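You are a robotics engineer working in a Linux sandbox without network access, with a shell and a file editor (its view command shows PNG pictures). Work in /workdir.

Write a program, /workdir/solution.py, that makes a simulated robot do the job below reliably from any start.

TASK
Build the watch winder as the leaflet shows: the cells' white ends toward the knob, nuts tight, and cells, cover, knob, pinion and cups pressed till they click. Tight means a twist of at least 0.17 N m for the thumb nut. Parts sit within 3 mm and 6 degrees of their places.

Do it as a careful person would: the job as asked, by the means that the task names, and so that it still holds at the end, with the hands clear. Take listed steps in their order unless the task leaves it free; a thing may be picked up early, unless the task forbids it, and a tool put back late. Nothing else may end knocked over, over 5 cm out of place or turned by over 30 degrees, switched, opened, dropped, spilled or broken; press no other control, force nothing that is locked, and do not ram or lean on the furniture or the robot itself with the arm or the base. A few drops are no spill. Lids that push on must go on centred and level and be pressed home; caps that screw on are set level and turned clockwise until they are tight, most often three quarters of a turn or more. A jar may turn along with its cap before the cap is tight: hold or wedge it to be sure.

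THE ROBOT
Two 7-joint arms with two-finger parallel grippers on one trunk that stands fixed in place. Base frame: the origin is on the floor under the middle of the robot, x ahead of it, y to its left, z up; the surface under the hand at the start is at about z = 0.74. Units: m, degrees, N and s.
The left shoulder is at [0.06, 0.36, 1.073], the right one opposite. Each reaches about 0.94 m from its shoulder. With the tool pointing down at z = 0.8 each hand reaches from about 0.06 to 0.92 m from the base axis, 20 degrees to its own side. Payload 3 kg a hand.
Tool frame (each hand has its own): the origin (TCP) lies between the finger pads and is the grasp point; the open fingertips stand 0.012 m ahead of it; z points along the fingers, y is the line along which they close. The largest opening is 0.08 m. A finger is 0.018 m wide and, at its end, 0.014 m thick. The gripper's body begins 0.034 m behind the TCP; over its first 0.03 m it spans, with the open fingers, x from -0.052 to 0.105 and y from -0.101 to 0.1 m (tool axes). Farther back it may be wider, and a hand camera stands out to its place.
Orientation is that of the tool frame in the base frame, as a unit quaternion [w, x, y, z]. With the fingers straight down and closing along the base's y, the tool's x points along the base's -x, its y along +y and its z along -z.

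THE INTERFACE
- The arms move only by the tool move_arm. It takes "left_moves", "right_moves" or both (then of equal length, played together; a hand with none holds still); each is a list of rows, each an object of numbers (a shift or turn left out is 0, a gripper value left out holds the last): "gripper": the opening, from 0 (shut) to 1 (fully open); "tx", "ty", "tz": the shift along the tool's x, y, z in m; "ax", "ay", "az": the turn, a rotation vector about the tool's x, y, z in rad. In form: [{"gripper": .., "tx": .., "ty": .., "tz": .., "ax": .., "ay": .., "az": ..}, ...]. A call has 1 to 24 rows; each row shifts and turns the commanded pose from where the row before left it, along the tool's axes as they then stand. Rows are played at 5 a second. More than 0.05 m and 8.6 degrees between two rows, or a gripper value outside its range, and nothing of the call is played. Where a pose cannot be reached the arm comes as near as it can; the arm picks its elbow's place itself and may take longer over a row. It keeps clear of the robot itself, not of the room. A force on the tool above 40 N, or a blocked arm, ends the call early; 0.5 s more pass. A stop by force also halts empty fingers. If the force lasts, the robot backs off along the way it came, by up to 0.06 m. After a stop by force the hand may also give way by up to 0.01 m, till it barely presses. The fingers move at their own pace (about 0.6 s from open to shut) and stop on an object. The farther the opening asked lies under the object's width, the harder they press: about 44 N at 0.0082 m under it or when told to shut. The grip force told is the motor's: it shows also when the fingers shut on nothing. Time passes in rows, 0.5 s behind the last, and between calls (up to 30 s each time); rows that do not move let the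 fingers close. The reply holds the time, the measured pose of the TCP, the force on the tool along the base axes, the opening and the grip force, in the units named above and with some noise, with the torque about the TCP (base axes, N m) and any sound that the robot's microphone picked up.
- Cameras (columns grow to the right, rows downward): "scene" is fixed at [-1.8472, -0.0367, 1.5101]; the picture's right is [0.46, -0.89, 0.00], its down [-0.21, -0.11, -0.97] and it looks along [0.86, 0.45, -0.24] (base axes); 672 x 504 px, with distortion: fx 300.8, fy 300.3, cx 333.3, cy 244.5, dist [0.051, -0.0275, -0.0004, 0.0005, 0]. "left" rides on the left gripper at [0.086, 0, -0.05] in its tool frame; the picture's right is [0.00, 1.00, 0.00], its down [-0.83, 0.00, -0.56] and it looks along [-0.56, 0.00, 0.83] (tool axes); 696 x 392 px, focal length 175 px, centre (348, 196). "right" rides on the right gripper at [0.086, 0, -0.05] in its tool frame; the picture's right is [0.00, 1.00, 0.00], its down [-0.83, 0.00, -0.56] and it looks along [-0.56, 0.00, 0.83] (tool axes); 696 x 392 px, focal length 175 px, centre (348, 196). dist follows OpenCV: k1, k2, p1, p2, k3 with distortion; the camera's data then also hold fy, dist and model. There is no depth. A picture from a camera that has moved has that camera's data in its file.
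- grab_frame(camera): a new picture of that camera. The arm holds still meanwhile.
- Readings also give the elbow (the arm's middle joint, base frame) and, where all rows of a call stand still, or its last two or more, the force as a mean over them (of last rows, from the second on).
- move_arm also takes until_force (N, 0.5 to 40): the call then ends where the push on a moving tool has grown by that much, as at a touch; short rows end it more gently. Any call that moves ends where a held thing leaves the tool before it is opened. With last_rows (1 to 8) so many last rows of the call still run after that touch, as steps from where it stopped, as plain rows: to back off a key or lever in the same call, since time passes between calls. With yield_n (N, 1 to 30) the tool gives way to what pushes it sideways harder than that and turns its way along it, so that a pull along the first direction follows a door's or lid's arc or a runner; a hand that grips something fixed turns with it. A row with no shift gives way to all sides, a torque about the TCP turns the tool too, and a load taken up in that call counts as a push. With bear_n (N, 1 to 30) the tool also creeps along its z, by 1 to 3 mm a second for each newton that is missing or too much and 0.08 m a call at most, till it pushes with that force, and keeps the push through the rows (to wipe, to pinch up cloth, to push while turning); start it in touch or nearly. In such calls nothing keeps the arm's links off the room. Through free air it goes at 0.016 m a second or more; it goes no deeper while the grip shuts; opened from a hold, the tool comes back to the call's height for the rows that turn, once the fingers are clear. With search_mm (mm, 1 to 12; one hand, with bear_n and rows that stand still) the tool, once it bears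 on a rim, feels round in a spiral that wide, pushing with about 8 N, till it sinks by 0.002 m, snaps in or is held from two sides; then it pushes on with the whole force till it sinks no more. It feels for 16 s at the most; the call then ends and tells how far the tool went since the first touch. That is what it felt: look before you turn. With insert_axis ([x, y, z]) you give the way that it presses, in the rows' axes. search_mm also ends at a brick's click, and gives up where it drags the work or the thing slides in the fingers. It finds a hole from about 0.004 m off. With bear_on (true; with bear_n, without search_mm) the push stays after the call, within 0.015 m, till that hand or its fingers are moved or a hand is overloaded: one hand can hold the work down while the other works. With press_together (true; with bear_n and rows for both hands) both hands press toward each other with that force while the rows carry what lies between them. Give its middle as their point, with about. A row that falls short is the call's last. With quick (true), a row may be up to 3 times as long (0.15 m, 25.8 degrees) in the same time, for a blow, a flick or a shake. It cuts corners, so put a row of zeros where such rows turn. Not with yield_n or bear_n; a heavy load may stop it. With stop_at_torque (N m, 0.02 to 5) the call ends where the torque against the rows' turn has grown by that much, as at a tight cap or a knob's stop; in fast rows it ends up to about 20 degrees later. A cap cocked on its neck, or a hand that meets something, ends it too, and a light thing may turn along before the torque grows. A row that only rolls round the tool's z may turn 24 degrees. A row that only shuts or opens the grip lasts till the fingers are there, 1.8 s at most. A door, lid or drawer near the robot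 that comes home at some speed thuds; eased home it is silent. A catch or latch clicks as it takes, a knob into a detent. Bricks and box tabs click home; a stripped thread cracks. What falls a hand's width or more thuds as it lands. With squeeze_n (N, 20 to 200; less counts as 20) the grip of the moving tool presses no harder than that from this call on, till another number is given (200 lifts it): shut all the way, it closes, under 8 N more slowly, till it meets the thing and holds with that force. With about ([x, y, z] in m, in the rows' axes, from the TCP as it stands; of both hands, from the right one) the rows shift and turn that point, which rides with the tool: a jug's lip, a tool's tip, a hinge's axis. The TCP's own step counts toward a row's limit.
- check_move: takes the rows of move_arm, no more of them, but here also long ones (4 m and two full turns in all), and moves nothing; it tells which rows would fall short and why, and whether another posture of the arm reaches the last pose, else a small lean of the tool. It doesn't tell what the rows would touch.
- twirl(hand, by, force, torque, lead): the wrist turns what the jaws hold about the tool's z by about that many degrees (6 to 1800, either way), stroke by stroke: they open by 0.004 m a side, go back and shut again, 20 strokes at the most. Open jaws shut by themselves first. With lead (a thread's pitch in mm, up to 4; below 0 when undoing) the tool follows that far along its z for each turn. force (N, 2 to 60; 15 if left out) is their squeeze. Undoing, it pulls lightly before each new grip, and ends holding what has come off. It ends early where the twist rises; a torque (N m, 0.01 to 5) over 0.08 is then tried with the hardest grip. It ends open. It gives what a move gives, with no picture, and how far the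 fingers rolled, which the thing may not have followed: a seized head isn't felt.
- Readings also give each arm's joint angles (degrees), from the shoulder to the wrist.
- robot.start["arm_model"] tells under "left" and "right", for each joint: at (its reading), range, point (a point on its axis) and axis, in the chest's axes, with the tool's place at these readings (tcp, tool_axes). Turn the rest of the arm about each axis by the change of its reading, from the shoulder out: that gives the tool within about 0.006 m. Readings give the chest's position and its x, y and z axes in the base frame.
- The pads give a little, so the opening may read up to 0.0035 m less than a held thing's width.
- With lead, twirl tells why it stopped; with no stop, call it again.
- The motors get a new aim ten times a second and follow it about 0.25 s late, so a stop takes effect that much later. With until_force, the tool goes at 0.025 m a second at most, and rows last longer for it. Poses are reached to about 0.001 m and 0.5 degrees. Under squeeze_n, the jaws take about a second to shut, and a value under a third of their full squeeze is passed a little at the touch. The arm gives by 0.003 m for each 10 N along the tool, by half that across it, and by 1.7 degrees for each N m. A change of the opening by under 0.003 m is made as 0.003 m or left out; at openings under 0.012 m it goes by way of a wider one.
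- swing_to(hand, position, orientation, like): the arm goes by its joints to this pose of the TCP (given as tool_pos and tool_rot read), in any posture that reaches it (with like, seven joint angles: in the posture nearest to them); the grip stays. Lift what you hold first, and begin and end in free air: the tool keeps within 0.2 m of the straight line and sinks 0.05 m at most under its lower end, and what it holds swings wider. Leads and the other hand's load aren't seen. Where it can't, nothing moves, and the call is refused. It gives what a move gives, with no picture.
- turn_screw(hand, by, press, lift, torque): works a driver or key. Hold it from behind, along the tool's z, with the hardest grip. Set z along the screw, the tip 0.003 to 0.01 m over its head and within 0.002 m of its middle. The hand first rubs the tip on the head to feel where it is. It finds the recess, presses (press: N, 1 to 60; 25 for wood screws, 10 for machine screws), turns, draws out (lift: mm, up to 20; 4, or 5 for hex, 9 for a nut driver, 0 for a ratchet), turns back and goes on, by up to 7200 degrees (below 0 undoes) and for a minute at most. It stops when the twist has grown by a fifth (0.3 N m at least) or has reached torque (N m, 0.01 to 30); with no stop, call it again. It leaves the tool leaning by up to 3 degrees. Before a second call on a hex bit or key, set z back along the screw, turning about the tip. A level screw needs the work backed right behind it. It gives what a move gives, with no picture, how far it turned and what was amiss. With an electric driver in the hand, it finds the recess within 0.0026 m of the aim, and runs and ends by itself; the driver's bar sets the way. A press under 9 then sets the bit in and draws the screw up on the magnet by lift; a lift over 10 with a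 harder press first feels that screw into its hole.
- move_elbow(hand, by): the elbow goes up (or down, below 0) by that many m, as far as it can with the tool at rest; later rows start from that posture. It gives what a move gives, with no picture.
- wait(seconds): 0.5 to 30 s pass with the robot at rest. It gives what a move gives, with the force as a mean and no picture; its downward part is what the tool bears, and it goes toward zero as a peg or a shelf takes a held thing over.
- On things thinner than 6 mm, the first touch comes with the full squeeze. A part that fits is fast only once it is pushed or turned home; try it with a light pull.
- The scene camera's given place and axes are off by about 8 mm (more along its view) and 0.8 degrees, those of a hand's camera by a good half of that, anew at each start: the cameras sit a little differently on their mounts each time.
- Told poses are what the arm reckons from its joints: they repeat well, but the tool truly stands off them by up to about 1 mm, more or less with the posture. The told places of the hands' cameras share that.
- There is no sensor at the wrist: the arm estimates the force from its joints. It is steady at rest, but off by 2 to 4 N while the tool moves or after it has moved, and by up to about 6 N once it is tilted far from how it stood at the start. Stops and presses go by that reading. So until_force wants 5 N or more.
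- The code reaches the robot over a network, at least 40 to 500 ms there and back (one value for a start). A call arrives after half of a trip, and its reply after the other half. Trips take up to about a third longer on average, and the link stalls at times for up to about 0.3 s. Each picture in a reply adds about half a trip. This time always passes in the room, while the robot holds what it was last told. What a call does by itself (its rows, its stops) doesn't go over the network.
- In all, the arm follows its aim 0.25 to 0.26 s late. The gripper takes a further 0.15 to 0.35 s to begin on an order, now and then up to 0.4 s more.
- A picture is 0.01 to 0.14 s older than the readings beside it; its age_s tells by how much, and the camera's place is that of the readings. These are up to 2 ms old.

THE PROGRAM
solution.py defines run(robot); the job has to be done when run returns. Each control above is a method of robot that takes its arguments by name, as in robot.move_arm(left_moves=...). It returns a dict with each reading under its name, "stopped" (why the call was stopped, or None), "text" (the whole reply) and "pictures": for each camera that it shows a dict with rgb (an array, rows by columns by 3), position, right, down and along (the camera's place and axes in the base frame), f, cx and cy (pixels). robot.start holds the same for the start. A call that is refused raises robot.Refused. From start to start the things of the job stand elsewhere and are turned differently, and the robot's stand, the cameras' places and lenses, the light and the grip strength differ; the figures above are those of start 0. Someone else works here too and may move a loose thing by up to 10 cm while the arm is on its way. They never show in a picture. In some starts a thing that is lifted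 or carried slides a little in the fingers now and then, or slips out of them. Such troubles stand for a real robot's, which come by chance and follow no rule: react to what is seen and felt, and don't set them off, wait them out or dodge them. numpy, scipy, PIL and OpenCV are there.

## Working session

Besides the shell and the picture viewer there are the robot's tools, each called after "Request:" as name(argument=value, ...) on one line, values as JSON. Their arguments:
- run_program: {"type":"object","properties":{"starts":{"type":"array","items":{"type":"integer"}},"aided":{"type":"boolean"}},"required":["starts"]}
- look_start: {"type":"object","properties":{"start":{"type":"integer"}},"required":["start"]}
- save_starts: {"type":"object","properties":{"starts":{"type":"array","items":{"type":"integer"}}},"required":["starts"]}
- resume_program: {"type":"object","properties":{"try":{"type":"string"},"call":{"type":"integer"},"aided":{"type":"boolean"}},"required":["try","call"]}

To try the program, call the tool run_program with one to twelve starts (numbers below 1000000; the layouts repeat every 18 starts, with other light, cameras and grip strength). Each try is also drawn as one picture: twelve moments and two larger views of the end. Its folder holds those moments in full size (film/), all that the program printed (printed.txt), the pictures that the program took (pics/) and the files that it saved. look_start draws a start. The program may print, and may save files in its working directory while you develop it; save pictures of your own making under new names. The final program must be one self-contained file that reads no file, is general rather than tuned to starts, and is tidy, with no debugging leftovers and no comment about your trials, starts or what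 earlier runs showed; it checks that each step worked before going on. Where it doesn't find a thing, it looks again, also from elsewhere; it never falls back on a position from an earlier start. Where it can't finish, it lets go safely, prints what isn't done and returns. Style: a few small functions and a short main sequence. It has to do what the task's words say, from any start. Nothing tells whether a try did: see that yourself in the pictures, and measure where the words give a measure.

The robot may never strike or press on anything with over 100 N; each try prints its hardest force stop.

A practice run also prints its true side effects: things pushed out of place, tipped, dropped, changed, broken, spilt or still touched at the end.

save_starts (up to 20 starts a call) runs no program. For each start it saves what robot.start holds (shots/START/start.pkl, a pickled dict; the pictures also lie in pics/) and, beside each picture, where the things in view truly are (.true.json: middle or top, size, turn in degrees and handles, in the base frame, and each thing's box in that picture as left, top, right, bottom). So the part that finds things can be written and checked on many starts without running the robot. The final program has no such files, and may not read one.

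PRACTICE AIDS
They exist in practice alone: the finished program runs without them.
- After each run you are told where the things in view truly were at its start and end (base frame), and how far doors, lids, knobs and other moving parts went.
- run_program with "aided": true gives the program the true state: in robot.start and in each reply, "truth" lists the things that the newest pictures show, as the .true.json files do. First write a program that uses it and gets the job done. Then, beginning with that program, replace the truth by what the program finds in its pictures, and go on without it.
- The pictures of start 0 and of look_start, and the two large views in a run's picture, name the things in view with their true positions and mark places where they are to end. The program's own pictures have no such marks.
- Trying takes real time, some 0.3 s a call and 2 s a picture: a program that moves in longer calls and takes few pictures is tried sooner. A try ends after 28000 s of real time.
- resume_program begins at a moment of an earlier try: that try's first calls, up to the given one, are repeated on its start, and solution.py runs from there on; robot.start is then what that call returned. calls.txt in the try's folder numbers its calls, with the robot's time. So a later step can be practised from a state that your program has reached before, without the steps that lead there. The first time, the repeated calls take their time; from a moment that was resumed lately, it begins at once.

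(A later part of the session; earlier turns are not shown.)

```bash
cd /workdir && cat src/a_geometry.py src/b_parts.py src/d_arm.py
```

```text
"""Builds the watch winder in the order of its leaflet, guided by the hand cameras, force and sound."""
import itertools
from copy import copy
from dataclasses import dataclass
from functools import lru_cache

import cv2
import numpy as np
from numpy.lib.stride_tricks import sliding_window_view
from scipy.ndimage import median_filter
from scipy.spatial import cKDTree
from scipy.spatial.transform import Rotation
from scipy.stats import siegelslopes

MM = 0.001
TABLE = 0.74
DOWN = np.diag([-1.0, 1.0, -1.0])


class Trouble(Exception):
    """A step did not work."""


# ---------------------------------------------------------------- poses and solids

def pose(position=(0, 0, 0), yaw=0.0, turn=None):
    """A 4 x 4 pose from a position and a yaw in degrees, or a rotation matrix."""
    result = np.eye(4)
    result[:3, :3] = Rotation.from_euler("z", yaw, degrees=True).as_matrix() if turn is None else turn
    result[:3, 3] = position
    return result


def carry(frame, points):
    return np.asarray(points) @ frame[:3, :3].T + frame[:3, 3]


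def yaw_of(frame):
    return np.degrees(np.arctan2(frame[1, 0] - frame[0, 1], frame[0, 0] + frame[1, 1]))


def raised(frame, height):
    return pose((0, 0, height)) @ frame


def at_height(frame, height):
    return raised(frame, height - frame[2, 3])


def levelled(frame):
    return pose(frame[:3, 3], yaw_of(frame))


def apart(first, second):
    """The level distance between two poses."""
    return np.linalg.norm((first - second)[:2, 3])


def alike(first, second, turn=0.1):
    """Whether two poses are within a few mm and a turn (rad) of each other."""
    return apart(first, second) < 6 * MM and abs(first - second).max() < turn


def wrap(angle, period=360):
    return (angle + period / 2) % period - period / 2


def unit(vectors):
    return vectors / np.maximum(np.linalg.norm(vectors, axis=-1, keepdims=True), 1e-12)


class Solid:
    """A convex solid between two rings of corners (mm), with points along its edges.

    `edges` says which of them a camera can make out: l(ow ring), h(igh ring), s(ides).
    """

    def __init__(self, low, high, edges="lhs"):
        low, high = np.array(low, float) * MM, np.array(high, float) * MM
        self.corners = np.vstack([low, high])
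        along = np.roll(low, -1, 0) - low
        top = unit(np.cross(along[0], along[1]))
        sides = unit(np.cross(along, high - low))
        self.normals = np.vstack([sides, -top, top])
        self.offsets = (self.normals * np.vstack([low, low[0], high[0]])).sum(1)
        rows = []
        for i in range(len(low)):
            lines = {"l": (low[i - 1], low[i], -top, True), "h": (high[i - 1], high[i], top, True),
                     "s": (low[i], high[i], sides[i], len(low) < 8)}
            for start, end, face, sharp in (lines[key] for key in edges):
                count = int(np.clip(np.linalg.norm(end - start) / (2 * MM), 1, 60))
                rows += [[*(start + (end - start) * (k + 0.5) / count), *unit(end - start), *sides[i - 1], *face, sharp]
                         for k in range(count)]
        self.edges = np.array(rows).reshape(-1, 13)
        lines = zip([*low, *high, *low], [*np.roll(low, 1, 0), *np.roll(high, 1, 0), *high])
        self.cloud = np.vstack([self.corners.mean(0), *[np.linspace(a, b, int(np.linalg.norm(b - a) / (10 * MM)) + 1, False) for a, b in lines]])

    def moved(self, frame, edges="lhs"):
        return Solid(*np.split(carry(frame, self.corners) / MM, 2), edges)

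    def holds(self, points, margin):
        return (points @ self.normals.T < self.offsets + margin).all(-1)

    def hides(self, points, eye, margin):
        """Whether the lines from the points to the eye pass through the solid."""
        gap = self.offsets + margin - points @ self.normals.T
        rate = (eye - points) @ self.normals.T
        reach = gap / np.where(abs(rate) < 1e-12, 1e-12, rate)
        enter = np.where(rate < 0, reach, 0).max(1)
        leave = np.where(rate >= 0, reach, 1).min(1)
        return enter < leave


def box(length, width, z0, z1, x=0, y=0, edges="lhs"):
    ring = [(x + a * length / 2, y + b * width / 2) for a, b in ((1, -1), (1, 1), (-1, 1), (-1, -1))]
    return Solid([(*c, z0) for c in ring], [(*c, z1) for c in ring], edges)


def circle(diameter):
    angles = np.linspace(0, 2 * np.pi, 40 if diameter > 20 else 24, endpoint=False)
    return np.stack([np.cos(angles), np.sin(angles)], 1) * diameter / 2


def disc(diameter, z0, z1, x=0, y=0, edges="lhs"):
    ring = circle(diameter) + (x, y)
    return Solid([(*c, z0) for c in ring], [(*c, z1) for c in ring], edges)


def mark(diameter, z, x=0, y=0):
    """The rim of a hole or dial in a top face."""
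    return disc(diameter, z - 0.01, z, x, y, "h")


def bore(diameter):
    """The rim of a hole in the underside."""
    return disc(diameter, 0, 0.01, edges="l")


def rod(diameter, x0, x1):
    """A cylinder that lies along x."""
    ring = circle(diameter) + (0, diameter / 2)
    return Solid([(x0, *c) for c in ring], [(x1, *c) for c in ring])


# ---------------------------------------------------------------- the things of the job

@dataclass(eq=False)
class Kind:
    """A shape, its colours from above, the turn after which it repeats (0: round) and the TCP's height in a grasp."""

    name: str
    solids: list
    patches: list = ()
    period: int = 0
    grip: float = 0
    shiny: bool = False
    tilt: float = 0

    def __post_init__(self):
        self.upright, self.turn, self.postures = self, np.eye(4), [self]
        self.edges = np.vstack([solid.edges for solid in self.solids])
        self.corners = np.vstack([solid.corners for solid in self.solids])
        self.cloud = np.vstack([solid.cloud for solid in self.solids])
        self.size = np.linalg.norm(self.corners, axis=1).max()
        self.height = self.corners[:, 2].max()
        self.stress = np.float32([1, 1, 0.1 if self.shiny else 0.5])
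        self.middle = (self.corners.min(0) + self.corners.max(0)) / 2
        self.long, self.tall = np.ptp(self.corners[:, :2]) > 0.1, self.height > 0.1
        self.round = bool(self.patches) and len(self.patches[0][1].corners) > 8 and self.tilt % 180 == 0

    def width(self, axis):
        """The width that fingers meet when they close along the axis."""
        return np.ptp(np.vstack([s.corners for s in self.solids if s.corners[:, 2].max() > (self.grip - 12) * MM]) @ axis)


@dataclass(eq=False)
class Thing:
    kind: Kind
    pose: np.ndarray
    halo: float = -0.15 * MM  # how far beyond its faces it counts as hiding others

    @property
    def place(self):
        return self.pose[:3, 3]

    @property
    def perched(self):
        """Whether it lies on or against something else than it was laid out on."""
        return self.kind is not BRIDGE and (self.place[2] > TABLE + 2 * MM or self.pose[2, 2] < 0.998)

    def hides(self, points, eye):
        inverse = np.linalg.inv(self.pose)
        points, eye = carry(inverse, points), carry(inverse, eye)
        hidden = np.zeros(len(points), bool)
        if (np.linalg.norm(np.cross(unit(eye - points), eye), axis=1) < self.kind.size).any():
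            for solid in self.kind.solids:
                hidden |= solid.hides(points, eye, self.halo)
        return hidden

    def touches(self, other, margin):
        if np.linalg.norm(self.place - other.place) > self.kind.size + other.kind.size + margin:
            return False
        for outer, inner in ((self, other), (other, self)):
            points = carry(np.linalg.inv(outer.pose) @ inner.pose, inner.kind.cloud)
            points = points[np.linalg.norm(points, axis=1) < outer.kind.size + margin]
            if len(points) and any(solid.holds(points, margin).any() for solid in outer.kind.solids):
                return True
        return False


@lru_cache
def hand_shape(opening):
    """The gripper in the tool's frame, at an opening in whole mm."""
    solids = [HOUSING.solids[0]]
    for side in (1, -1):
        rings = [[(x * wide, side * opening / 2 + (side + y) * thick / 2, z) for x, y in ((1, -1), (1, 1), (-1, 1), (-1, -1))]
                 for wide, thick, z in ((13, 30, -34), (10, 15, 13))]
        solids.append(Solid(*rings, edges=""))
    return Kind("hand", solids)


def add_toppled(kind, *tilts, roll=0, yaw=0, period=360):
    """Adds the ways in which a kind lies after tipping about x, each with its origin under its widest part."""
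    for tilt in tilts:
        turn = pose(turn=Rotation.from_euler("xzx", (roll, yaw, tilt), degrees=True).as_matrix())
        corners, waist = carry(turn, kind.corners), carry(turn, (0, 0, min(kind.solids[0].corners[-1, 2] - 2 * MM, 14.5 * MM)))
        turn[:3, 3] = -(corners[:, 0].min() + corners[:, 0].max()) / 2, -waist[1], -corners[:, 2].min()
        grip = max(15, (waist[2] + turn[2, 3]) / MM, np.ptp(corners[:, 2]) / MM - 29)
        lying = Kind(kind.name, [solid.moved(turn) for solid in kind.solids], [(colour, solid.moved(turn)) for colour, solid in kind.patches],
                     kind.period if tilt == 180 else period, grip, kind.shiny, tilt)
        lying.upright, lying.turn = kind, turn
        kind.postures.append(lying)


def settled(kind, place):
    """How a thing that is let go on the table in this pose comes to rest: in the nearest of its postures."""
    frames = {posture: place @ kind.turn @ np.linalg.inv(posture.turn) for posture in kind.upright.postures}
    posture = max(frames, key=lambda posture: frames[posture][2, 2])
    return Thing(posture, at_height(levelled(frames[posture]), TABLE))


def mirrored(make):
    return [make(side) for side in (1, -1)]


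# Colours beside the table's, as logarithms: red over green, green over blue, lightness.
DARK, BLACK, STEEL, CREAM = (0.15, 0.1, -0.9), (0.1, 0.1, -1.2), (0.14, 0.11, 0.15), (0.17, 0.18, 0.3)
GOLD, BROWN, WOOD, WINE = (0.35, 0.82, -0.15), (0.48, 0.34, -0.53), (0.4, 0.48, -0.1), (0.68, 0.04, -0.86)
RED, GREEN, BLUE = (0.95, 0.27, -0.3), (-0.38, 0.4, -0.36), (0.0, -0.15, -0.25)

CAMERA_PROFILE = (-53, -100), (-53, -46), (-43, -33), (72, -33), (104, -55), (107, -100)
HOUSING = Kind("gripper and camera", [box(70, 210, -100, -33, edges=""),
                                      Solid(*[[(x, y, z) for x, z in CAMERA_PROFILE] for y in (-27, 27)], edges="")])
BASE = Kind("base", [box(223.9, 110, 3.7, 21.7),
                     *mirrored(lambda s: disc(6, 22, 70, 98 * s, 20, "")),
                     *mirrored(lambda s: disc(14, 22, 36, 52 * s, 20, "")),
                     *mirrored(lambda s: disc(6, 36, 58, 52 * s, 20, "")),
                     *mirrored(lambda s: disc(6, 22, 45, 17.5 * s, 20, "")),
                     *mirrored(lambda s: box(4, 21, 22, 36, 57 * s, -38, "")),
                     box(6, 21, 22, 36, 0, -38, ""), box(110, 21, 22, 24, 0, -38, ""), disc(6, 22, 32, 86, -38, "")],
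            [(DARK, box(224, 110, 0, 22)), ((0.1, 0.1, -0.2), box(116, 21, 0, 22, 0, -38))], 360, 24)
SHOULDERS = mirrored(lambda s: mark(14, 36, 52 * s, 20))
FITTINGS = Kind("fittings of the base", [*SHOULDERS, box(21, 25, 21.6, 21.7, 0, 20, "h"), box(118, 21, 22, 24, 0, -38, "h"),
                                         *mirrored(lambda s: box(4, 21, 22, 36, 57 * s, -38, "h"))])
BASE_IN_DETAIL = Kind("base", [*BASE.solids, *SHOULDERS, *mirrored(lambda s: mark(5, 70, 98 * s, 20)),
                               *mirrored(lambda s: mark(6, 58, 52 * s, 20))])
CELL = Kind("cell", [rod(13.7, -24.5, 12.5), rod(13.7, 12.5, 24.3)],
            [(GREEN, box(49, 14, 0, 8)), (CREAM, box(12, 14, 0, 8, 18.5))], 360, 13)
COVER = Kind("cover", [box(124.8, 28.3, 0, 20.3), box(119, 22.5, 0, 0.01, edges="l")], [(BROWN, box(125, 28, 0, 20))], 180, 20)
KNOB = Kind("knob", [disc(24, 0, 14, edges="lh"), disc(21.5, 14, 16, edges="h"), bore(7)], [(STEEL, disc(23, 0, 16))], 0, 18, shiny=True)
MOTOR = Kind("motor", [box(20, 24, 0, 21.5, edges=""), box(20, 24, 21.5, 25, edges="h"), disc(3, 25, 38, edges="")],
             [(STEEL, box(20, 24, 0, 25)), (RED, box(20, 24, 21.5, 25))], 180, 30)
PINION = Kind("pinion", [disc(16.4, 0, 8), disc(12, 8, 14, edges="hs"), mark(3, 14), bore(3)], [(RED, disc(16, 0, 10))], 0, 13.5)
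SMALL_GEAR = Kind("small gear", [disc(20, 0, 5), disc(12, 5, 13, edges="hs"), mark(4, 13), bore(4)],
                  [(CREAM, disc(18, 0, 9)), ((0.15, 0.15, -0.2), mark(4, 13))], 0, 19)
LARGE_GEAR = Kind("large gear", [disc(48.6, 0, 5), disc(15.3, 5, 23, edges="s"), disc(9.6, 23, 32, edges="hs")],
                  [(GOLD, disc(48, 0, 5))], 0, 22)
SPACER = Kind("spacer", [disc(16, 0, 29), mark(7.7, 29), bore(7.7)], [(STEEL, disc(16, 0, 29)), (BLACK, mark(7.7, 29))], 0, 27)
BRIDGE = Kind("bridge", [box(215.8, 31.7, 0, 6), box(60.4, 18.4, 5.99, 6, edges="h"),
                         *mirrored(lambda s: mark(7.4, 6, 98 * s)), *mirrored(lambda s: mark(17.7, 6, 52 * s))],
              [(GOLD, box(216, 32, 0, 20)), (BROWN, box(60, 18, 0, 6))], 180, 13)
NUT = Kind("thumb nut", [disc(23.8, 4, 13), disc(12, 0, 4, edges="l"), mark(6.2, 13), bore(6.2)],
           [(GOLD, disc(24, 0, 13)), (DARK, mark(6, 13))], 0, 14)
CUP = Kind("cup", [disc(57.8, 2, 27), mark(53, 27)], [(WINE, disc(58, 0, 20))], 0, 24)
WATCH = [disc(51.7, 0, 23, edges="ls"), disc(46, 23, 25, edges="h"), disc(38, 26, 37, edges="h"), mark(34.4, 37)]
GOLD_WATCH = Kind("gold watch", WATCH, [((0.2, 0.35, 0.05), disc(50, 0, 33)), (CREAM, disc(33, 0, 33))], 360, 30)
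SILVER_WATCH = Kind("silver watch", WATCH, [((0.17, 0.18, 0), disc(50, 0, 35)), (BLUE, disc(33, 0, 35))], 360, 30)
CELL_REST = Kind("cell rest", [box(132, 28, 0, 7.8), *[box(6, 4, 7.8, 13, x, y, "") for x in (-56, -18, 18, 56) for y in (-9.7, 9.7)]],
                 [(WOOD, box(132, 28, 0, 8))], 180)
BRIDGE_REST = Kind("bridge rest", [box(162, 50, 0, 5), *mirrored(lambda s: box(14, 58, 0, 14, 72 * s))], [(WOOD, box(162, 52, 0, 6))], 180)
LEAFLET = Kind("leaflet", [Solid([(193, -226, 0), (193, 226, 0), (-3, 226, 0), (-3, -226, 0)],
                                 [(97, -226, 265), (97, 226, 265), (93, 226, 265), (93, -226, 265)])])
WATCHES, SUPPORTS = (GOLD_WATCH, SILVER_WATCH), (BASE, CELL_REST, BRIDGE_REST, BRIDGE, COVER)
for part, tilts in ((KNOB, (90, 180)), (MOTOR, (90,)), (PINION, (103, 180, 90)), (SMALL_GEAR, (112, 180)), (LARGE_GEAR, (123,)),
                    (NUT, (90, 180)), (CUP, (90, 180))):
    add_toppled(part, *tilts)
add_toppled(SPACER, 90, period=180)
add_toppled(MOTOR, 90, yaw=90)
add_toppled(COVER, 90, 180, yaw=90)
add_toppled(COVER, 180, roll=90, yaw=90)
add_toppled(COVER, 180, roll=-90, yaw=90)
PARTS = [BRIDGE, COVER, CUP, LARGE_GEAR, GOLD_WATCH, SILVER_WATCH, CELL, MOTOR, NUT, PINION, SPACER, SMALL_GEAR, KNOB]


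@dataclass(eq=False)
class Seat:
    """A part's place on the base (mm) and, as heights over that place, where its guide begins and where it first bears."""

    kind: Kind
    place: tuple
    guide: float
    stop: float = 0
    click: float = 0  # where a fingertip presses it till it clicks

    def on(self, base):
        return base @ pose(np.array(self.place) * MM)


SEATS = [*mirrored(lambda s: Seat(CELL, (29 * s, -38, 25), 10, 5.5, 14)),
         Seat(KNOB, (86, -38, 22), 10, 1.3, 16), Seat(COVER, (0, -38, 22), 15, 1.3, 21),
         Seat(MOTOR, (0, 20, 8), 14), Seat(PINION, (0, 20, 35), 11, 1.3, 14),
         *mirrored(lambda s: Seat(SMALL_GEAR, (17.5 * s, 20, 36), 9.5)),
         *mirrored(lambda s: Seat(LARGE_GEAR, (52 * s, 20, 36), 22.5)),
         *mirrored(lambda s: Seat(SPACER, (98 * s, 20, 22), 47.5)),
         Seat(BRIDGE, (0, 20, 51), 19),
         *mirrored(lambda s: Seat(NUT, (98 * s, 20, 57), 13, 6)),
         *mirrored(lambda s: Seat(CUP, (52 * s, 20, 59), 9, 1.3, 12)),
         Seat(GOLD_WATCH, (-52, 20, 71), 15), Seat(SILVER_WATCH, (52, 20, 71), 15)]


# ---------------------------------------------------------------- the arms

def hand_pose(position, yaw, lean=(0, 0, 0)):
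    """The tool pointing down at a yaw, then leaned by a rotation vector in degrees."""
    return pose(position, turn=Rotation.from_rotvec(lean, degrees=True).as_matrix() @ pose(yaw=yaw)[:3, :3] @ DOWN)


def lean_of(tool):
    axis = np.cross([0, 0, -1], tool[:3, 2])
    return unit(axis) * np.degrees(np.arctan2(np.linalg.norm(axis), -tool[2, 2]))


class Arm:
    """An arm with its gripper, its camera and the grasp in which it holds something."""

    def __init__(self, robot, name, side):
        self.robot, self.name, self.side = robot, name, side
        self.shoulder = np.array([0.06, 0.36 * side, 1.073])
        self.parking = hand_pose((0.35, 0.55 * side, 1.05), 0)
        self.mount, self.grasp, self.handled, self.clicked, self.stuck = np.eye(4), None, None, False, False
        self.read(robot.start)

    def read(self, reply):
        w, x, y, z = reply[f"{self.name}_tool_rot"]
        self.tool = pose(reply[f"{self.name}_tool_pos"], turn=Rotation.from_quat([x, y, z, w]).as_matrix())
        self.opening, self.text = reply[f"{self.name}_grip_width"], reply.get("text", "")
        self.askew = abs(reply[f"{self.name}_joint angles"][2]) > 60 or abs(reply[f"{self.name}_joint angles"][4]) > 120
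        self.clicked |= "snap" in self.text

    def call(self, control, **arguments):
        """Runs one of the robot's controls; tells whether nothing stopped the arm."""
        try:
            reply = control(**arguments)
        except self.robot.Refused as refusal:
            raise Trouble(f"the robot refused: {refusal}") from refusal
        self.read(reply)
        if self.grasp and ("left the tool" in self.text or self.opening < 3 * MM):
            self.handled, self.grasp = self.grasp.load, None
            raise Trouble(f"the {self.handled.kind.name} slipped out of the fingers")
        return not reply["stopped"]

    def easy_yaw(self, point):
        """The tool's yaw over a point with the last joint in the middle of its range."""
        return np.degrees(np.arctan2(point[1] - self.shoulder[1], point[0] - self.shoulder[0])) - 45 * self.side

    def wrist_turn(self, tool):
        return wrap(yaw_of(tool[:3, :3] @ DOWN) - self.easy_yaw(tool[:3, 3]))

    def strain(self, tool):
        """How near a pose is to the limits of the wrist's turn and bend, the stretch and the way across the body; 1 is at them."""
        flange = tool[:3, 3] - 0.2104 * tool[:3, 2] - self.shoulder
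        across, along = np.linalg.norm(np.cross(flange, tool[:3, 2])) - 0.088, flange @ tool[:3, 2]
        stretch = np.hypot(across, along)
        bend = np.degrees(np.arctan2(across, along) - np.arccos(min((stretch ** 2 + 0.0476) / (0.7856 * stretch), 1))) - 12
        turn = abs(self.wrist_turn(tool)) + 0.5 * np.linalg.norm(lean_of(tool))
        inward = unit((self.shoulder - tool[:3, 3])[:2]) @ tool[:2, 2]
        return np.maximum([turn / 152, (30 - bend) / 56, inward / 0.38, abs(stretch - 0.468) / 0.24, -self.side * tool[1, 3] / 0.26], 0)

    def path(self, start, target, step):
        """Poses on the straight way to the target, turning the way that the wrist allows."""
        ends = np.array([[*end[:3, 3], self.wrist_turn(end) + self.easy_yaw(end[:3, 3]), *lean_of(end)] for end in (start, target)])
        change = ends[1] - ends[0]
        count = int(max(np.linalg.norm(change[:3]) / step, (abs(change[3]) + np.linalg.norm(change[4:])) / 8)) + 1
        return [hand_pose(state[:3], state[3], state[4:]) for state in np.linspace(*ends, count + 1)]

    def play(self, rows, **options):
        return self.call(self.robot.move_arm, **{f"{self.name}_moves": rows}, **options)

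    def follow(self, stops, step=0.04, opening=None, **options):
        poses, rows = [self.tool], []
        for stop in stops:
            poses += self.path(poses[-1], stop, step)[1:]
        for before, after in zip(poses, poses[1:]):
            shift = np.linalg.inv(before) @ after
            values = [*shift[:3, 3], *Rotation.from_matrix(shift[:3, :3]).as_rotvec()]
            rows.append(dict(zip(("tx", "ty", "tz", "ax", "ay", "az"), map(float, values))))
        if opening is not None:
            rows[0]["gripper"] = opening / 0.08
        return all(self.play(rows[first:first + 24], **options) for first in range(0, len(rows), 24))

    def move(self, target, step=0.04, **options):
        return self.follow([target], step, **options)

    def is_at(self, target, slack):
        return abs(self.tool - target)[:3, 3].max() < slack and abs(self.tool - target).max() < 0.05

    def go(self, target, step=0.04):
        """A move through free air, which has to arrive."""
        if not (self.is_at(target, 3 * MM) or self.move(target, step) and self.is_at(target, 8 * MM)):
            self.stuck = True
            raise Trouble(f"the {self.name} arm did not get where it was sent")

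    def straighten(self):
        """Brings elbow and wrist back to their usual posture, at a place where the tool hardly has to swing for it."""
        ready, self.stuck = hand_pose(self.shoulder + (0.545, 0, 0), 0), False
        self.move(at_height(self.tool, max(self.tool[2, 3], TABLE + 0.2)))
        self.move(raised(ready, -0.04))
        self.call(self.robot.move_elbow, hand=self.name, by=0.3)
        self.call(self.robot.swing_to, hand=self.name, position=ready[:3, 3].tolist(), orientation=[0, 0, 1, 0], like=[0, 0, 0, 118, 0, 62, 0])

    def settle(self, target):
        """Corrects what the joints leave over at the target."""
        for _ in range(5):
            error = abs(self.tool - target)
            if (error[:3, 3] < (0.25 * MM, 0.25 * MM, 0.7 * MM)).all() and error.max() < 0.003 or not self.move(target):
                break

    def sink(self, *stops):
        """Goes down slowly where something unseen might be met; a touch ends it."""
        self.follow(stops, step=5 * MM, until_force=8)
        if self.tool[2, 3] > stops[-1][2, 3] + 2.5 * MM:
            raise Trouble(f"the {self.name} hand met something on its way down")

    def press(self, goal, force=6):
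        """Goes down toward the goal till something bears with the force; returns the height that is left."""
        self.move(raised(goal, -(1 + force * 0.6) * MM), step=2 * MM, until_force=force)
        return self.tool[2, 3] - goal[2, 3]

    def wiggle(self, goal):
        """Feels round for the way into a hole; returns the height that is left."""
        self.play([{}] * 6, bear_n=8, search_mm=3)
        return self.tool[2, 3] - goal[2, 3]

    def grip(self, opening):
        self.play([{"gripper": opening / 0.08}], squeeze_n=200)

    def lift(self, height=0.03):
        target = raised(self.tool, height)
        if not self.move(target, step=10 * MM):
            self.go(target, step=4 * MM)

    def let_go(self):
        self.grasp = None
        self.grip(min(self.opening + 7 * MM, 0.08))
        self.lift()

    def look(self):
        return View(self.robot.grab_frame(camera=self.name)["pictures"][self.name], self)
```

```bash
cd /workdir && cat src/e_bench.py src/f_plans.py
```

```text
# ---------------------------------------------------------------- the bench and the ways over it

TRAVEL = TABLE + 0.15
SCATTER = [(0, 0), *circle(16 * MM)[::4], *circle(32 * MM)[::2]]
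BEYOND_DOUBT = 70  # evidence that chance does not give in three close views


class Bench:
    """The arms and what is known of the table and the things on it."""

    def __init__(self, robot):
        self.arms = [Arm(robot, "left", 1), Arm(robot, "right", -1)]
        self.table = self.leaflet = self.base = self.last_grasp = None
        self.rests, self.loose, self.done, self.shunned, self.failed = [], [], [], [], []
        self.surveys, self.stocked = 0, False

    def seated(self):
        return [Thing(seat.kind, seat.on(self.base.pose)) for seat in self.done]

    def things(self, but=None):
        return [thing for thing in (self.leaflet, self.base, *self.rests, *self.seated(), *self.loose) if thing and thing is not but]

    def without(self, *things):
        """The bench as it would be with these loose things gone."""
        cleared = copy(self)
        cleared.loose = [thing for thing in self.loose if thing not in things]
        return cleared

    def parts(self, kind):
        return [thing for thing in self.loose if thing.kind.upright is kind]

    def missing(self, kind):
        return sum(seat.kind is kind for seat in SEATS[len(self.done):]) - len(self.parts(kind))

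    def claimed(self, but=None):
        """The things that leave no room for another one."""
        return [thing for thing in self.things(but) if thing.kind is not BRIDGE_REST]

    def goal(self, grasp, seat):
        """The tool's pose when a grasped part lies in its seat."""
        return seat.on(self.base.pose) @ grasp.offset

    def loads(self):
        return [Thing(arm.grasp.thing.kind, arm.grasp.load.pose, 2 * MM) for arm in self.arms if arm.grasp]

    def chart(self, views, *bounds):
        return Chart(views, self.table, [self.leaflet, *self.loads()], *bounds)

    def allows(self, arm, tool, opening=0.08, but=None, limit=1.0, margin=3 * MM):
        """Whether the arm reaches the pose with its hand clear of the table and of all things but one."""
        hand = [Thing(kind, tool) for kind in (hand_shape(round(opening / MM)), HOUSING)]
        fingers, housing = (carry(tool, piece.kind.corners)[:, 2].min() - TABLE for piece in hand)
        return (arm.strain(tool).max() < limit and fingers > -1 * MM and housing > 2.5 * MM
                and not any(piece.touches(thing, margin) for piece in hand for thing in self.things(but)))

    def over(self, arm, tool):
        """The pose raised for crossing the table. A load goes low, so that it cannot fall far, and rises near the base."""
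        if not arm.grasp:
            return at_height(tool, max(tool[2, 3], TRAVEL))
        points = carry(tool, np.vstack([carry(np.linalg.inv(arm.grasp.offset), arm.grasp.thing.kind.cloud), HOUSING.cloud]))
        top = max(thing.place[2] + thing.kind.height for thing in (self.base, *self.seated()))
        floor = np.interp(np.linalg.norm((points - self.base.place)[:, :2], axis=1) - BASE.size, (0, 0.06), (top + 0.012, TABLE + 0.05))
        return raised(tool, max(0, (floor - points[:, 2]).max()))

    def travel(self, arm, target, opening=None):
        """Takes the hand up, across and down to the target, with the other arm out of the way."""
        for other in self.arms:
            if other is not arm and target is not arm.parking and apart(other.tool, other.parking) > 0.02:
                self.travel(other, other.parking)
        if arm.stuck or arm.askew and not arm.grasp:
            arm.straighten()
        arm.go(self.over(arm, arm.tool))
        for detour in ([], [pose((0.55 - tool[0, 3], 0, 0)) @ tool for tool in (arm.tool, target)]):
            stops = [at_height(arm.tool, TABLE) if arm.grasp else arm.tool, *detour, target]
            way = [self.over(arm, tool) for start, end in zip(stops, stops[1:]) for tool in arm.path(start, end, 0.04)[1:]]
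            if all(self.allows(arm, tool, limit=1.03) for tool in way[:-1]):
                break
        if not arm.follow(way, 0.022 if arm.grasp else 0.048, opening):
            raise Trouble(f"the {arm.name} arm met something on its way")
        arm.go(way[-1])
        if target[2, 3] < way[-1][2, 3] - 5 * MM:
            arm.sink(target)
        arm.go(target)

    def park(self):
        for arm in self.arms:
            self.travel(arm, arm.parking)


# ---------------------------------------------------------------- looking round

def look_from(bench, arm, tools):
    views = []
    for tool in tools:
        if bench.allows(arm, tool, margin=15 * MM):
            bench.travel(arm, bench.over(arm, tool), opening=0.08)
            if tool[2, 3] < TRAVEL:
                arm.move(tool, step=5 * MM, until_force=8)
            views.append(arm.look())
    return views


def sweep(bench, arm, rows):
    """Views of the arm's half of the table, leaning back for its near edge; each survey takes them from other places."""
    shift = (0, 0.05, -0.04)[bench.surveys % 3]
    return look_from(bench, arm, [hand_pose((x, (y + shift) * arm.side, TABLE + 0.19), 0, (0, 15 * (x < 0.5), 0))
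                                  for k, x in enumerate(rows) for y in (0.42, 0.14)[::(-1) ** k]])


def calibrate(bench, arm, marks):
    """Fits the camera's mount to views of large things from several sides."""
    outward = np.append((bench.base.place - arm.shoulder)[:2], 0)
    stretch, outward = min(np.linalg.norm(outward), 0.74), unit(outward)
    yaw, lean = arm.easy_yaw(bench.base.place) + 45 * arm.side, 20 * np.cross((0, 0, 1), outward)
    plans = [[at_height(hand_pose(arm.shoulder + outward * (stretch - back - more), yaw + turn, lean * leaned), TRAVEL)
              for more, turn, leaned in ((0, -90, 0), (0, 0, 0), (0, 90, 0), (0.08, 0, 0), (0.05, 0, 1))]
             for back in np.arange(0, 0.3, 0.02)]
    views = look_from(bench, arm, max(plans, key=lambda tools: sum(bench.allows(arm, tool, margin=15 * MM) for tool in tools)))
    if len(views) < 3:
        raise Trouble(f"the {arm.name} camera gets too few views of the base")
    for reaches in ((16, 12, 8), (10, 6, 4), (8, 5, 3), (5, 3, 2, 1.5)):
        agreement = refine(marks, views, (5, 5, 0, 0, 0, 3), marks, reaches, mount_play=(5, 5, 5, 1, 1, 1))
    if agreement < 0.4:
        arm.mount = np.eye(4)
        raise Trouble(f"the {arm.name} camera's pictures do not agree")


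def locate_base(bench, views):
    """Measures the base anew, and searches the same views for it if it seems to have been moved; returns by how much."""
    trials, blockers = [Thing(BASE_IN_DETAIL, bench.base.pose)], [*bench.seated(), *bench.loose, *bench.loads()]
    ratings = [measure(trials[0], views, blockers, (8, 4, 2, 1.5))]
    if ratings[0] < 0.5:
        for found in bench.chart(views).find(BASE, [bench.leaflet], 1, least=0.08):
            trials.append(Thing(BASE_IN_DETAIL, found.pose @ pose(yaw=180 * (found.pose[:3, 0] @ bench.base.pose[:3, 0] < 0))))
            ratings.append(measure(trials[1], views, bench.loads()) - 0.05)
    if max(ratings) < 0.35:
        raise Trouble("the base is not where it was")
    before, bench.base.pose = bench.base.pose, trials[np.argmax(ratings)].pose
    return apart(before, bench.base.pose)


def guess(bench, views, kind, *bounds):
    """Ratings and fits of a kind wherever the views show no known thing, the best first."""
    known = bench.claimed() if kind is BRIDGE else bench.things()
    return sorted(Chart(views, bench.table, known, *bounds).guesses(kind, known), key=lambda pair: -pair[0]) if views else []


def guess_on_top(bench, views, thing):
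    """Ratings and fits of a part on the large things near its supposed place, level or aslant; clutter there lowers the ratings."""
    kind, known = thing.kind.upright, bench.things()
    supports = [other for other in known if other.kind in SUPPORTS and other.touches(Thing(kind, at_height(thing.pose, other.place[2])), 0.045)]
    others = [other for other in known if other not in supports]
    chart = Chart(views, bench.table, others, *around(thing, 0.045))
    for level in [other.place[2] + other.kind.solids[0].corners[-1, 2] - TABLE for other in supports]:
        spots = [spot for posture in kind.postures for rim in (0, 4) for _, spot in chart.matches(posture, others, 1 + (rim == 0), level, rim)]
        spots += [Thing(kind, pose((*thing.place[:2] + offset, TABLE + level))) for offset in SCATTER if kind.round]
        for trial in [trial for spot in spots for trial in turns_of(spot.kind, spot.pose)]:
            refine([trial], views, (4, 4, 2, 4, 4, 0 if trial.kind.round else 10), known, (12, 8, 5, 3) if kind.size > 0.03 else (8, 5, 3))
            refine([trial], views, (3, 3, 3, 8, 8, 0 if trial.kind.round else 5), known, (5, 3, 2, 1.5))
            if (any(trial.touches(other, 3 * MM) for other in supports) and not any(trial.touches(other, -3 * MM) for other in known)
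                    and carry(trial.pose, trial.kind.corners)[:, 2].min() > TABLE - 3 * MM):
                yield evidence(trial, views, known) - 40, trial


def around(thing, reach):
    return thing.place[:2] - thing.kind.size - reach, thing.place[:2] + thing.kind.size + reach


def look_round(bench, thing):
    """Close views of a thing from three sides."""
    arm = min(bench.arms, key=lambda arm: arm.strain(hand_pose(thing.place, arm.easy_yaw(thing.place))).max())
    inward, views = unit((arm.shoulder - thing.place) * (1, 1, 0)), []
    for turn in (-100, 0, 100):
        tools = [at_height(hand_pose(thing.place + inward * back, arm.easy_yaw(thing.place) + turn), TABLE + height)
                 for height in (0.07, 0.11, 0.16) for back in (0, 0.04, 0.08, 0.12)]
        views += look_from(bench, arm, [tool for tool in tools if bench.allows(arm, tool, margin=15 * MM)][:1])
    return views


def inspect(bench, places):
    """Looks closely for a part at up to four of the places, till it is seen beyond doubt, and notes how it lies."""
    tried, fits = [], [(0, None)]
    for thing in places:
        if len(tried) < 4 and all(apart(thing.pose, other.pose) > 0.04 for other in tried) and max(fit[0] for fit in fits) < BEYOND_DOUBT:
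            tried.append(thing)
            views = look_round(bench, thing)
            bench.loose = [other for other in bench.loose if other is not thing]
            fits += guess(bench, views, thing.kind.upright, *around(thing, 0.045))
            if views and max(fit[0] for fit in fits) < BEYOND_DOUBT:
                fits += guess_on_top(bench, views, thing)
    bench.loose += filter(None, [max(fits, key=lambda fit: fit[0])[1]])


def recover(bench, views, kind):
    """Seeks a missing part where it was last handled, and then where the views make it likeliest."""
    handled = [arm.handled for arm in bench.arms if arm.handled and arm.handled.kind.upright is kind and arm.handled not in bench.loose]
    inspect(bench, handled + [part for _, part in guess(bench, views, kind)])


def take_stock(bench, views, kinds):
    """Finds the table, the leaflet, the base, the rests and the parts of the given kinds afresh, large things first."""
    bench.table, bench.leaflet = Chart(views, high=(1.2, 0.64)).table()
    chart = bench.chart(views)
    found = chart.find(BASE, [bench.leaflet], 1, least=0.08)
    if not found:
        raise Trouble("the base is not to be seen")
    bench.base, bench.loose = found[0], []
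    turn_to_front(bench.base, views)
    bench.rests = chart.find(CELL_REST, [bench.leaflet, bench.base], 1)
    for kind in kinds:
        bench.loose += chart.find(kind, bench.claimed(), bench.missing(kind))
    bench.rests += [Thing(BRIDGE_REST, at_height(bridge.pose, TABLE)) for bridge in bench.parts(BRIDGE)]


def update_stock(bench, views):
    chart = bench.chart(views)
    locate_base(bench, views)
    bench.rests = [rest for rest in bench.rests if rest.kind is BRIDGE_REST]
    for thing in bench.loose + bench.rests:
        track(bench, thing, chart.nearest(thing))
    bench.rests += chart.find(CELL_REST, [bench.leaflet, bench.base], 1)


def survey(bench):
    """Looks over the whole table: the near half first, which tells where the leaflet stands."""
    bench.surveys += 1
    views = [view for arm in bench.arms for view in sweep(bench, arm, (0.4, 0.58))]
    if not bench.stocked:
        bench.table, bench.leaflet = Chart(views, high=(1.2, 0.64)).table()
    views += [view for arm in bench.arms[::-1] for view in sweep(bench, arm, (0.71, 0.82))]
    if bench.stocked:
        update_stock(bench, views)
    else:
        take_stock(bench, views, (BRIDGE, CUP, LARGE_GEAR))
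        for arm in bench.arms:
            calibrate(bench, arm, [bench.base, *bench.loose])
        take_stock(bench, views, PARTS)
        bench.stocked = True
    for kind in PARTS:
        for _ in range(bench.missing(kind)):
            recover(bench, views, kind)


def track(bench, thing, views):
    """Measures a loose thing anew, and searches round its place if it seems to have been moved."""
    others, trial = [*bench.things(but=thing), *bench.loads()], Thing(thing.kind, thing.pose)
    agreement = measure(trial, views, others)
    if agreement < 0.5:
        for found in bench.chart(views, *around(thing, 0.125)).find(thing.kind, bench.claimed(but=thing), 1):
            if measure(found, views, others) > agreement + 0.1:
                trial, agreement = found, 1
    if agreement > 0.3:
        thing.pose = pose(trial.place, turn=thing.pose[:3, :3]) if thing.kind.round and not thing.perched else trial.pose


def update_around(bench, view, place):
    for thing in bench.loose:
        if np.linalg.norm(thing.place - place) < 0.14 and view.frames(view.project(thing.place), 10):
            track(bench, thing, [view])


# ---------------------------------------------------------------- choosing grasps and places

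SLANTS = list(itertools.product((0, 6.5, -6.5), (0, 15, -15, 30, -30), (0, 10, -10, 20, -20, 30, -30, 42, -42, 52, -52)))
LEANS = (-35, 52)  # as far as the hand can lean either way with the fingertips at the table
DRAGGED = (box(224, 110, 0, 40), box(20, 40, 0, 40, 0, -57))


@dataclass(eq=False)
class Grasp:
    """An arm's hold on a thing: the tool's pose in the thing's frame and the width between the pads."""

    arm: Arm
    thing: Thing
    offset: np.ndarray
    width: float
    level: bool = False  # the hand takes a sloping thing as if it lay level
    sag: float = 9 * MM  # how far the thing may have slid down in the fingers

    @property
    def tool(self):
        return (levelled(self.thing.pose) if self.level else self.thing.pose) @ self.offset

    @property
    def load(self):
        return Thing(self.thing.kind, self.arm.tool @ np.linalg.inv(self.offset))


def effort(arm, tool):
    return (arm.strain(tool) ** 4).sum() + 5 * abs(tool[2, 1]) + 0.3 * (apart(arm.tool, arm.parking) < 0.02)


def leaned(place, yaw, lean, aside=0):
    """A tool moved aside along its x and leaned about its closing axis, raised so that the fingers' corners come no lower."""
    turn = np.radians(lean)
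    lift = (12 * np.cos(turn) + 9 * abs(np.sin(turn)) - 12) * MM
    return raised(hand_pose(np.array(place) * MM, yaw) @ twist((aside * MM, 0, 0, 0, turn, 0)), lift)


def grasps(bench, thing, slants=((0, 0, 0),)):
    """The grasps that reach the thing, are clear of all else and have not failed before, the square and easy ones first."""
    kind, grip = thing.kind, max(thing.kind.grip, 17.5 * thing.perched)
    for (aside, skew, lean), level in itertools.product(slants, (False, True) if 0.94 < thing.pose[2, 2] < 0.999 else (False,)):
        offsets = [leaned((0, kind.middle[1] / MM * (yaw % 180 == 0), grip), yaw + skew, lean, aside)
                   for yaw in range(0, 360, 15 if kind.round else 90)]
        choices = [Grasp(arm, thing, offset, kind.width(offset[:3, 1]), level) for arm in bench.arms for offset in offsets]
        for grasp in sorted(choices, key=lambda grasp: effort(grasp.arm, grasp.tool)):
            if (grasp.width < 0.065 and not any(alike(grasp.tool, tool, 0.4) for tool in bench.failed)
                    and bench.allows(grasp.arm, grasp.tool, grasp.width + 10 * MM, but=thing)
                    and not Thing(HOUSING, grasp.tool).touches(thing, 3 * MM)):
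                yield grasp


def seatings(bench, grasp, seat):
    """The turns of a grasped part at which the arm reaches its seat with the fingers across the base, easiest first."""
    tools = {turn: seat.on(bench.base.pose) @ pose(yaw=turn) @ grasp.offset for turn in range(0, 360, seat.kind.period or 15)}
    return sorted((effort(grasp.arm, tool), turn) for turn, tool in tools.items()
                  if grasp.arm.strain(tool).max() < 1 and (seat.kind in WATCHES or abs(tool[:3, 1] @ bench.base.pose[:3, 1]) > 0.999))


def direct_grasp(bench, parts, seat):
    """The easiest upright grasp that takes one of the parts to the seat, if there is one."""
    rated = [(effort(grasp.arm, grasp.tool) + cost, grasp)
             for part in parts if not (part.kind.tilt or part.perched)
             for grasp in grasps(bench, part) if not grasp.level for cost, _ in seatings(bench, grasp, seat)[:1]]
    return min(rated, key=lambda pair: pair[0])[1] if rated else None


def turning_grasps(bench, thing):
    """The grasps that lean toward a toppled thing's top, the widest turns first."""
    kind = thing.kind
    aside = max(3, kind.corners[:, 1].max() / MM - 26)
    slants = [(-aside * np.sign(lean), 0, lean) for lean in (LEANS if kind.round or kind.long else (*LEANS, -20, 37))]
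    return [grasp for grasp in grasps(bench, thing, slants)
            if kind.round or grasp.offset[1, 2] > 0.1 or kind.period == 180 and grasp.offset[1, 2] < -0.1]


def leads_on(bench, thing, seat):
    """Whether a grasp takes the thing a step further: toward upright, or to its seat."""
    return bool(turning_grasps(bench, thing) if thing.kind.tilt else direct_grasp(bench, [thing], seat))


def first_to_move(bench, thing):
    """The neighbour that keeps the hands from a thing; if none does, the thing itself."""
    nearest = sorted(bench.loose, key=lambda other: apart(other.pose, thing.pose))[:4]
    return next((other for k, other in enumerate(nearest) if any(grasps(bench.without(*nearest[:k + 1]), thing, SLANTS))), thing)


def free_spots(bench, thing, others):
    """Places on the table with room for the thing and the fingers, the nearest first."""
    spots = np.array(list(itertools.product(np.arange(0.3, 0.85, 0.015), np.arange(-0.55, 0.55, 0.015), [TABLE])))
    spots = spots[bench.table.holds(spots + (0, 0, 0.01), -thing.kind.size - 0.03)]
    room = cKDTree(np.vstack([carry(other.pose, other.kind.cloud)[:, :2] for other in others])).query(spots[:, :2])[0]
    for other in others:
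        room[other.kind.solids[0].holds(carry(np.linalg.inv(other.pose), spots), 5 * MM)] = 0
    shortfall = np.maximum(thing.kind.corners[:, 1].max() + 0.045 - room, 0)
    order = np.argsort(np.linalg.norm(spots - thing.place, axis=1) + 30 * shortfall)
    return spots[order[shortfall[order] < 0.03]]


def stopover(bench, grasp, seat=None, keep_clear=(), tipped=np.eye(4)):
    """A pose on the table to which the grasp can take its thing, and from which that can go to its seat."""
    arm, kind, cleared = grasp.arm, grasp.thing.kind, bench.without(grasp.thing)
    others = [*cleared.things(), *bench.shunned, *keep_clear]
    takers = [other for other in bench.arms if not seat or reaches_over(other, seat.on(bench.base.pose)[:3, 3])]
    for spot in free_spots(bench, grasp.thing, others):
        if any(reaches_over(other, spot, 0.9) for other in takers):
            places = [pose(spot, yaw) @ tipped for yaw in range(0, 360, 30)]
            for place in sorted(places, key=lambda place: effort(arm, place @ grasp.offset))[:8]:
                moved = settled(kind, place)
                if (cleared.allows(arm, place @ grasp.offset, grasp.width + 10 * MM, limit=0.95, margin=8 * MM)
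                        and not any(moved.touches(other, 15 * MM) for other in others)
                        and (not (seat or moved.kind.tall) or leads_on(cleared, moved, seat))):
                    return place
    return None


def slide_route(bench, thing):
    """A touch of the open fingertips on a long thing's top, and the straight slide that wins it the most room."""
    kind, others, best = thing.kind, bench.things(but=thing), (-1, None, None)
    room = cKDTree(np.vstack([carry(other.pose, other.kind.cloud)[:, :2] for other in others]))
    touches = [Grasp(arm, thing, leaned((0, 0, kind.height / MM + 12), yaw + kind.tilt / 2, lean), 0.052, level=True)
               for lean in (0, 20, -20, 35, -35) for arm in bench.arms for yaw in (90, 270)]
    for way in np.insert(circle(2), 2, 0, 1) @ levelled(thing.pose)[:3, :3].T:
        free = touches
        for length in np.arange(0, 0.3, 0.015):
            step = pose(way * length)
            moved = Thing(kind, step @ thing.pose)
            free = [touch for touch in free if bench.allows(touch.arm, step @ touch.tool, 0.062, but=thing)]
            if not (free and bench.table.holds(moved.place + (0, 0, 0.01), -0.05)) or length and any(moved.touches(other, -1.5 * MM) for other in others):
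                break
            rating = min(room.query(moved.place[:2])[0], 0.11) - 0.02 * length
            if length > 0.02 and rating > best[0]:
                best = rating, free[0], step
    return best[1:]


def turnover(bench, grasp):
    """A pose on the table at which the hand leans as far as it can the other way, and so stands its toppled thing up."""
    tipped = leaned((0, 0, 15), 0, LEANS[int(grasp.offset[2, 0] < 0)]) @ np.linalg.inv(grasp.offset)
    return stopover(bench, grasp, tipped=raised(tipped, max(0, -carry(tipped, grasp.thing.kind.corners)[:, 2].min())))


def reaches_over(arm, point, limit=0.99):
    return arm.strain(hand_pose(point + (0, 0, 0.02), arm.easy_yaw(point))).max() < limit


def workable(bench, base, spare=0.0):
    """Whether a base in this pose leaves an upright hand room and reach at each seat and at the bridge."""
    places = np.array([seat.on(base)[:3, 3] for seat in SEATS])
    feet = carry(np.linalg.inv(bench.leaflet.pose), places) * (1, 1, 0)
    hands = [thing.pose @ leaned((0, 0, BRIDGE.grip), 0, 0) for thing in bench.loose if thing.kind is BRIDGE]
    return (not LEAFLET.solids[0].holds(feet, 0.077 + spare).any()
            and all(any(reaches_over(arm, place, 0.98 - spare / 0.24) for arm in bench.arms) for place in places)
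            and not any(Thing(piece, hand).touches(Thing(BASE, base), 5 * MM + spare / 2)
                        for hand in hands for piece in (HOUSING, hand_shape(42))))


def base_route(bench):
    """Poses along which to slide the base to a workable place, and the loose things that lie in that way."""
    start, others = np.array([*bench.base.place[:2], yaw_of(bench.base.pose)]), bench.things(but=bench.base)
    points = np.vstack([carry(other.pose, other.kind.cloud) for other in others])
    owners = np.repeat(np.arange(len(others)), [len(other.kind.cloud) for other in others])
    near = (np.linalg.norm(points - bench.base.place, axis=1) < 0.35) & (points[:, 2] < TABLE + 0.04)
    points, owners, best = points[near], owners[near], (np.inf, None, None)
    for change in itertools.product(np.arange(-0.15, 0.01, 0.01), np.arange(-0.1, 0.11, 0.02), range(-90, 91, 10)):
        cost = np.linalg.norm(np.multiply(change, (1, 1, 0.0015)))
        if cost < best[0]:
            route = [pose((x, y, TABLE), yaw) for x, y, yaw in np.linspace(start, start + change, 9)[1:]]
            swept = np.any([solid.holds(carry(np.linalg.inv(step), points), 8 * MM) for step in route for solid in DRAGGED], 0)
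            in_way = [others[owner] for owner in set(owners[swept])]
            cost += sum(0.1 if thing in bench.loose and thing.kind is not BRIDGE else np.inf for thing in in_way)
            if cost < best[0] and workable(bench, route[-1], spare=0.012):
                best = cost, route, in_way
    if not best[1]:
        raise Trouble("there is no room to draw the base within reach")
    return best[1:]


def base_grasp(bench, route):
    """A grasp of the base, by the motor's pocket and the front edge, that can follow the route."""
    for lean, yaw, arm in itertools.product((0, 3, -3, 6, -6), (0, 180), bench.arms):
        offset = leaned((0, -23.5, BASE.grip + 6 - 12), yaw, lean) @ pose((0, 0, -6 * MM))
        if all(bench.allows(arm, step @ offset, 0.071, but=bench.base) for step in (bench.base.pose, *route)):
            return Grasp(arm, bench.base, offset, 0.0625)
    raise Trouble("no hand gets hold of the base")
```

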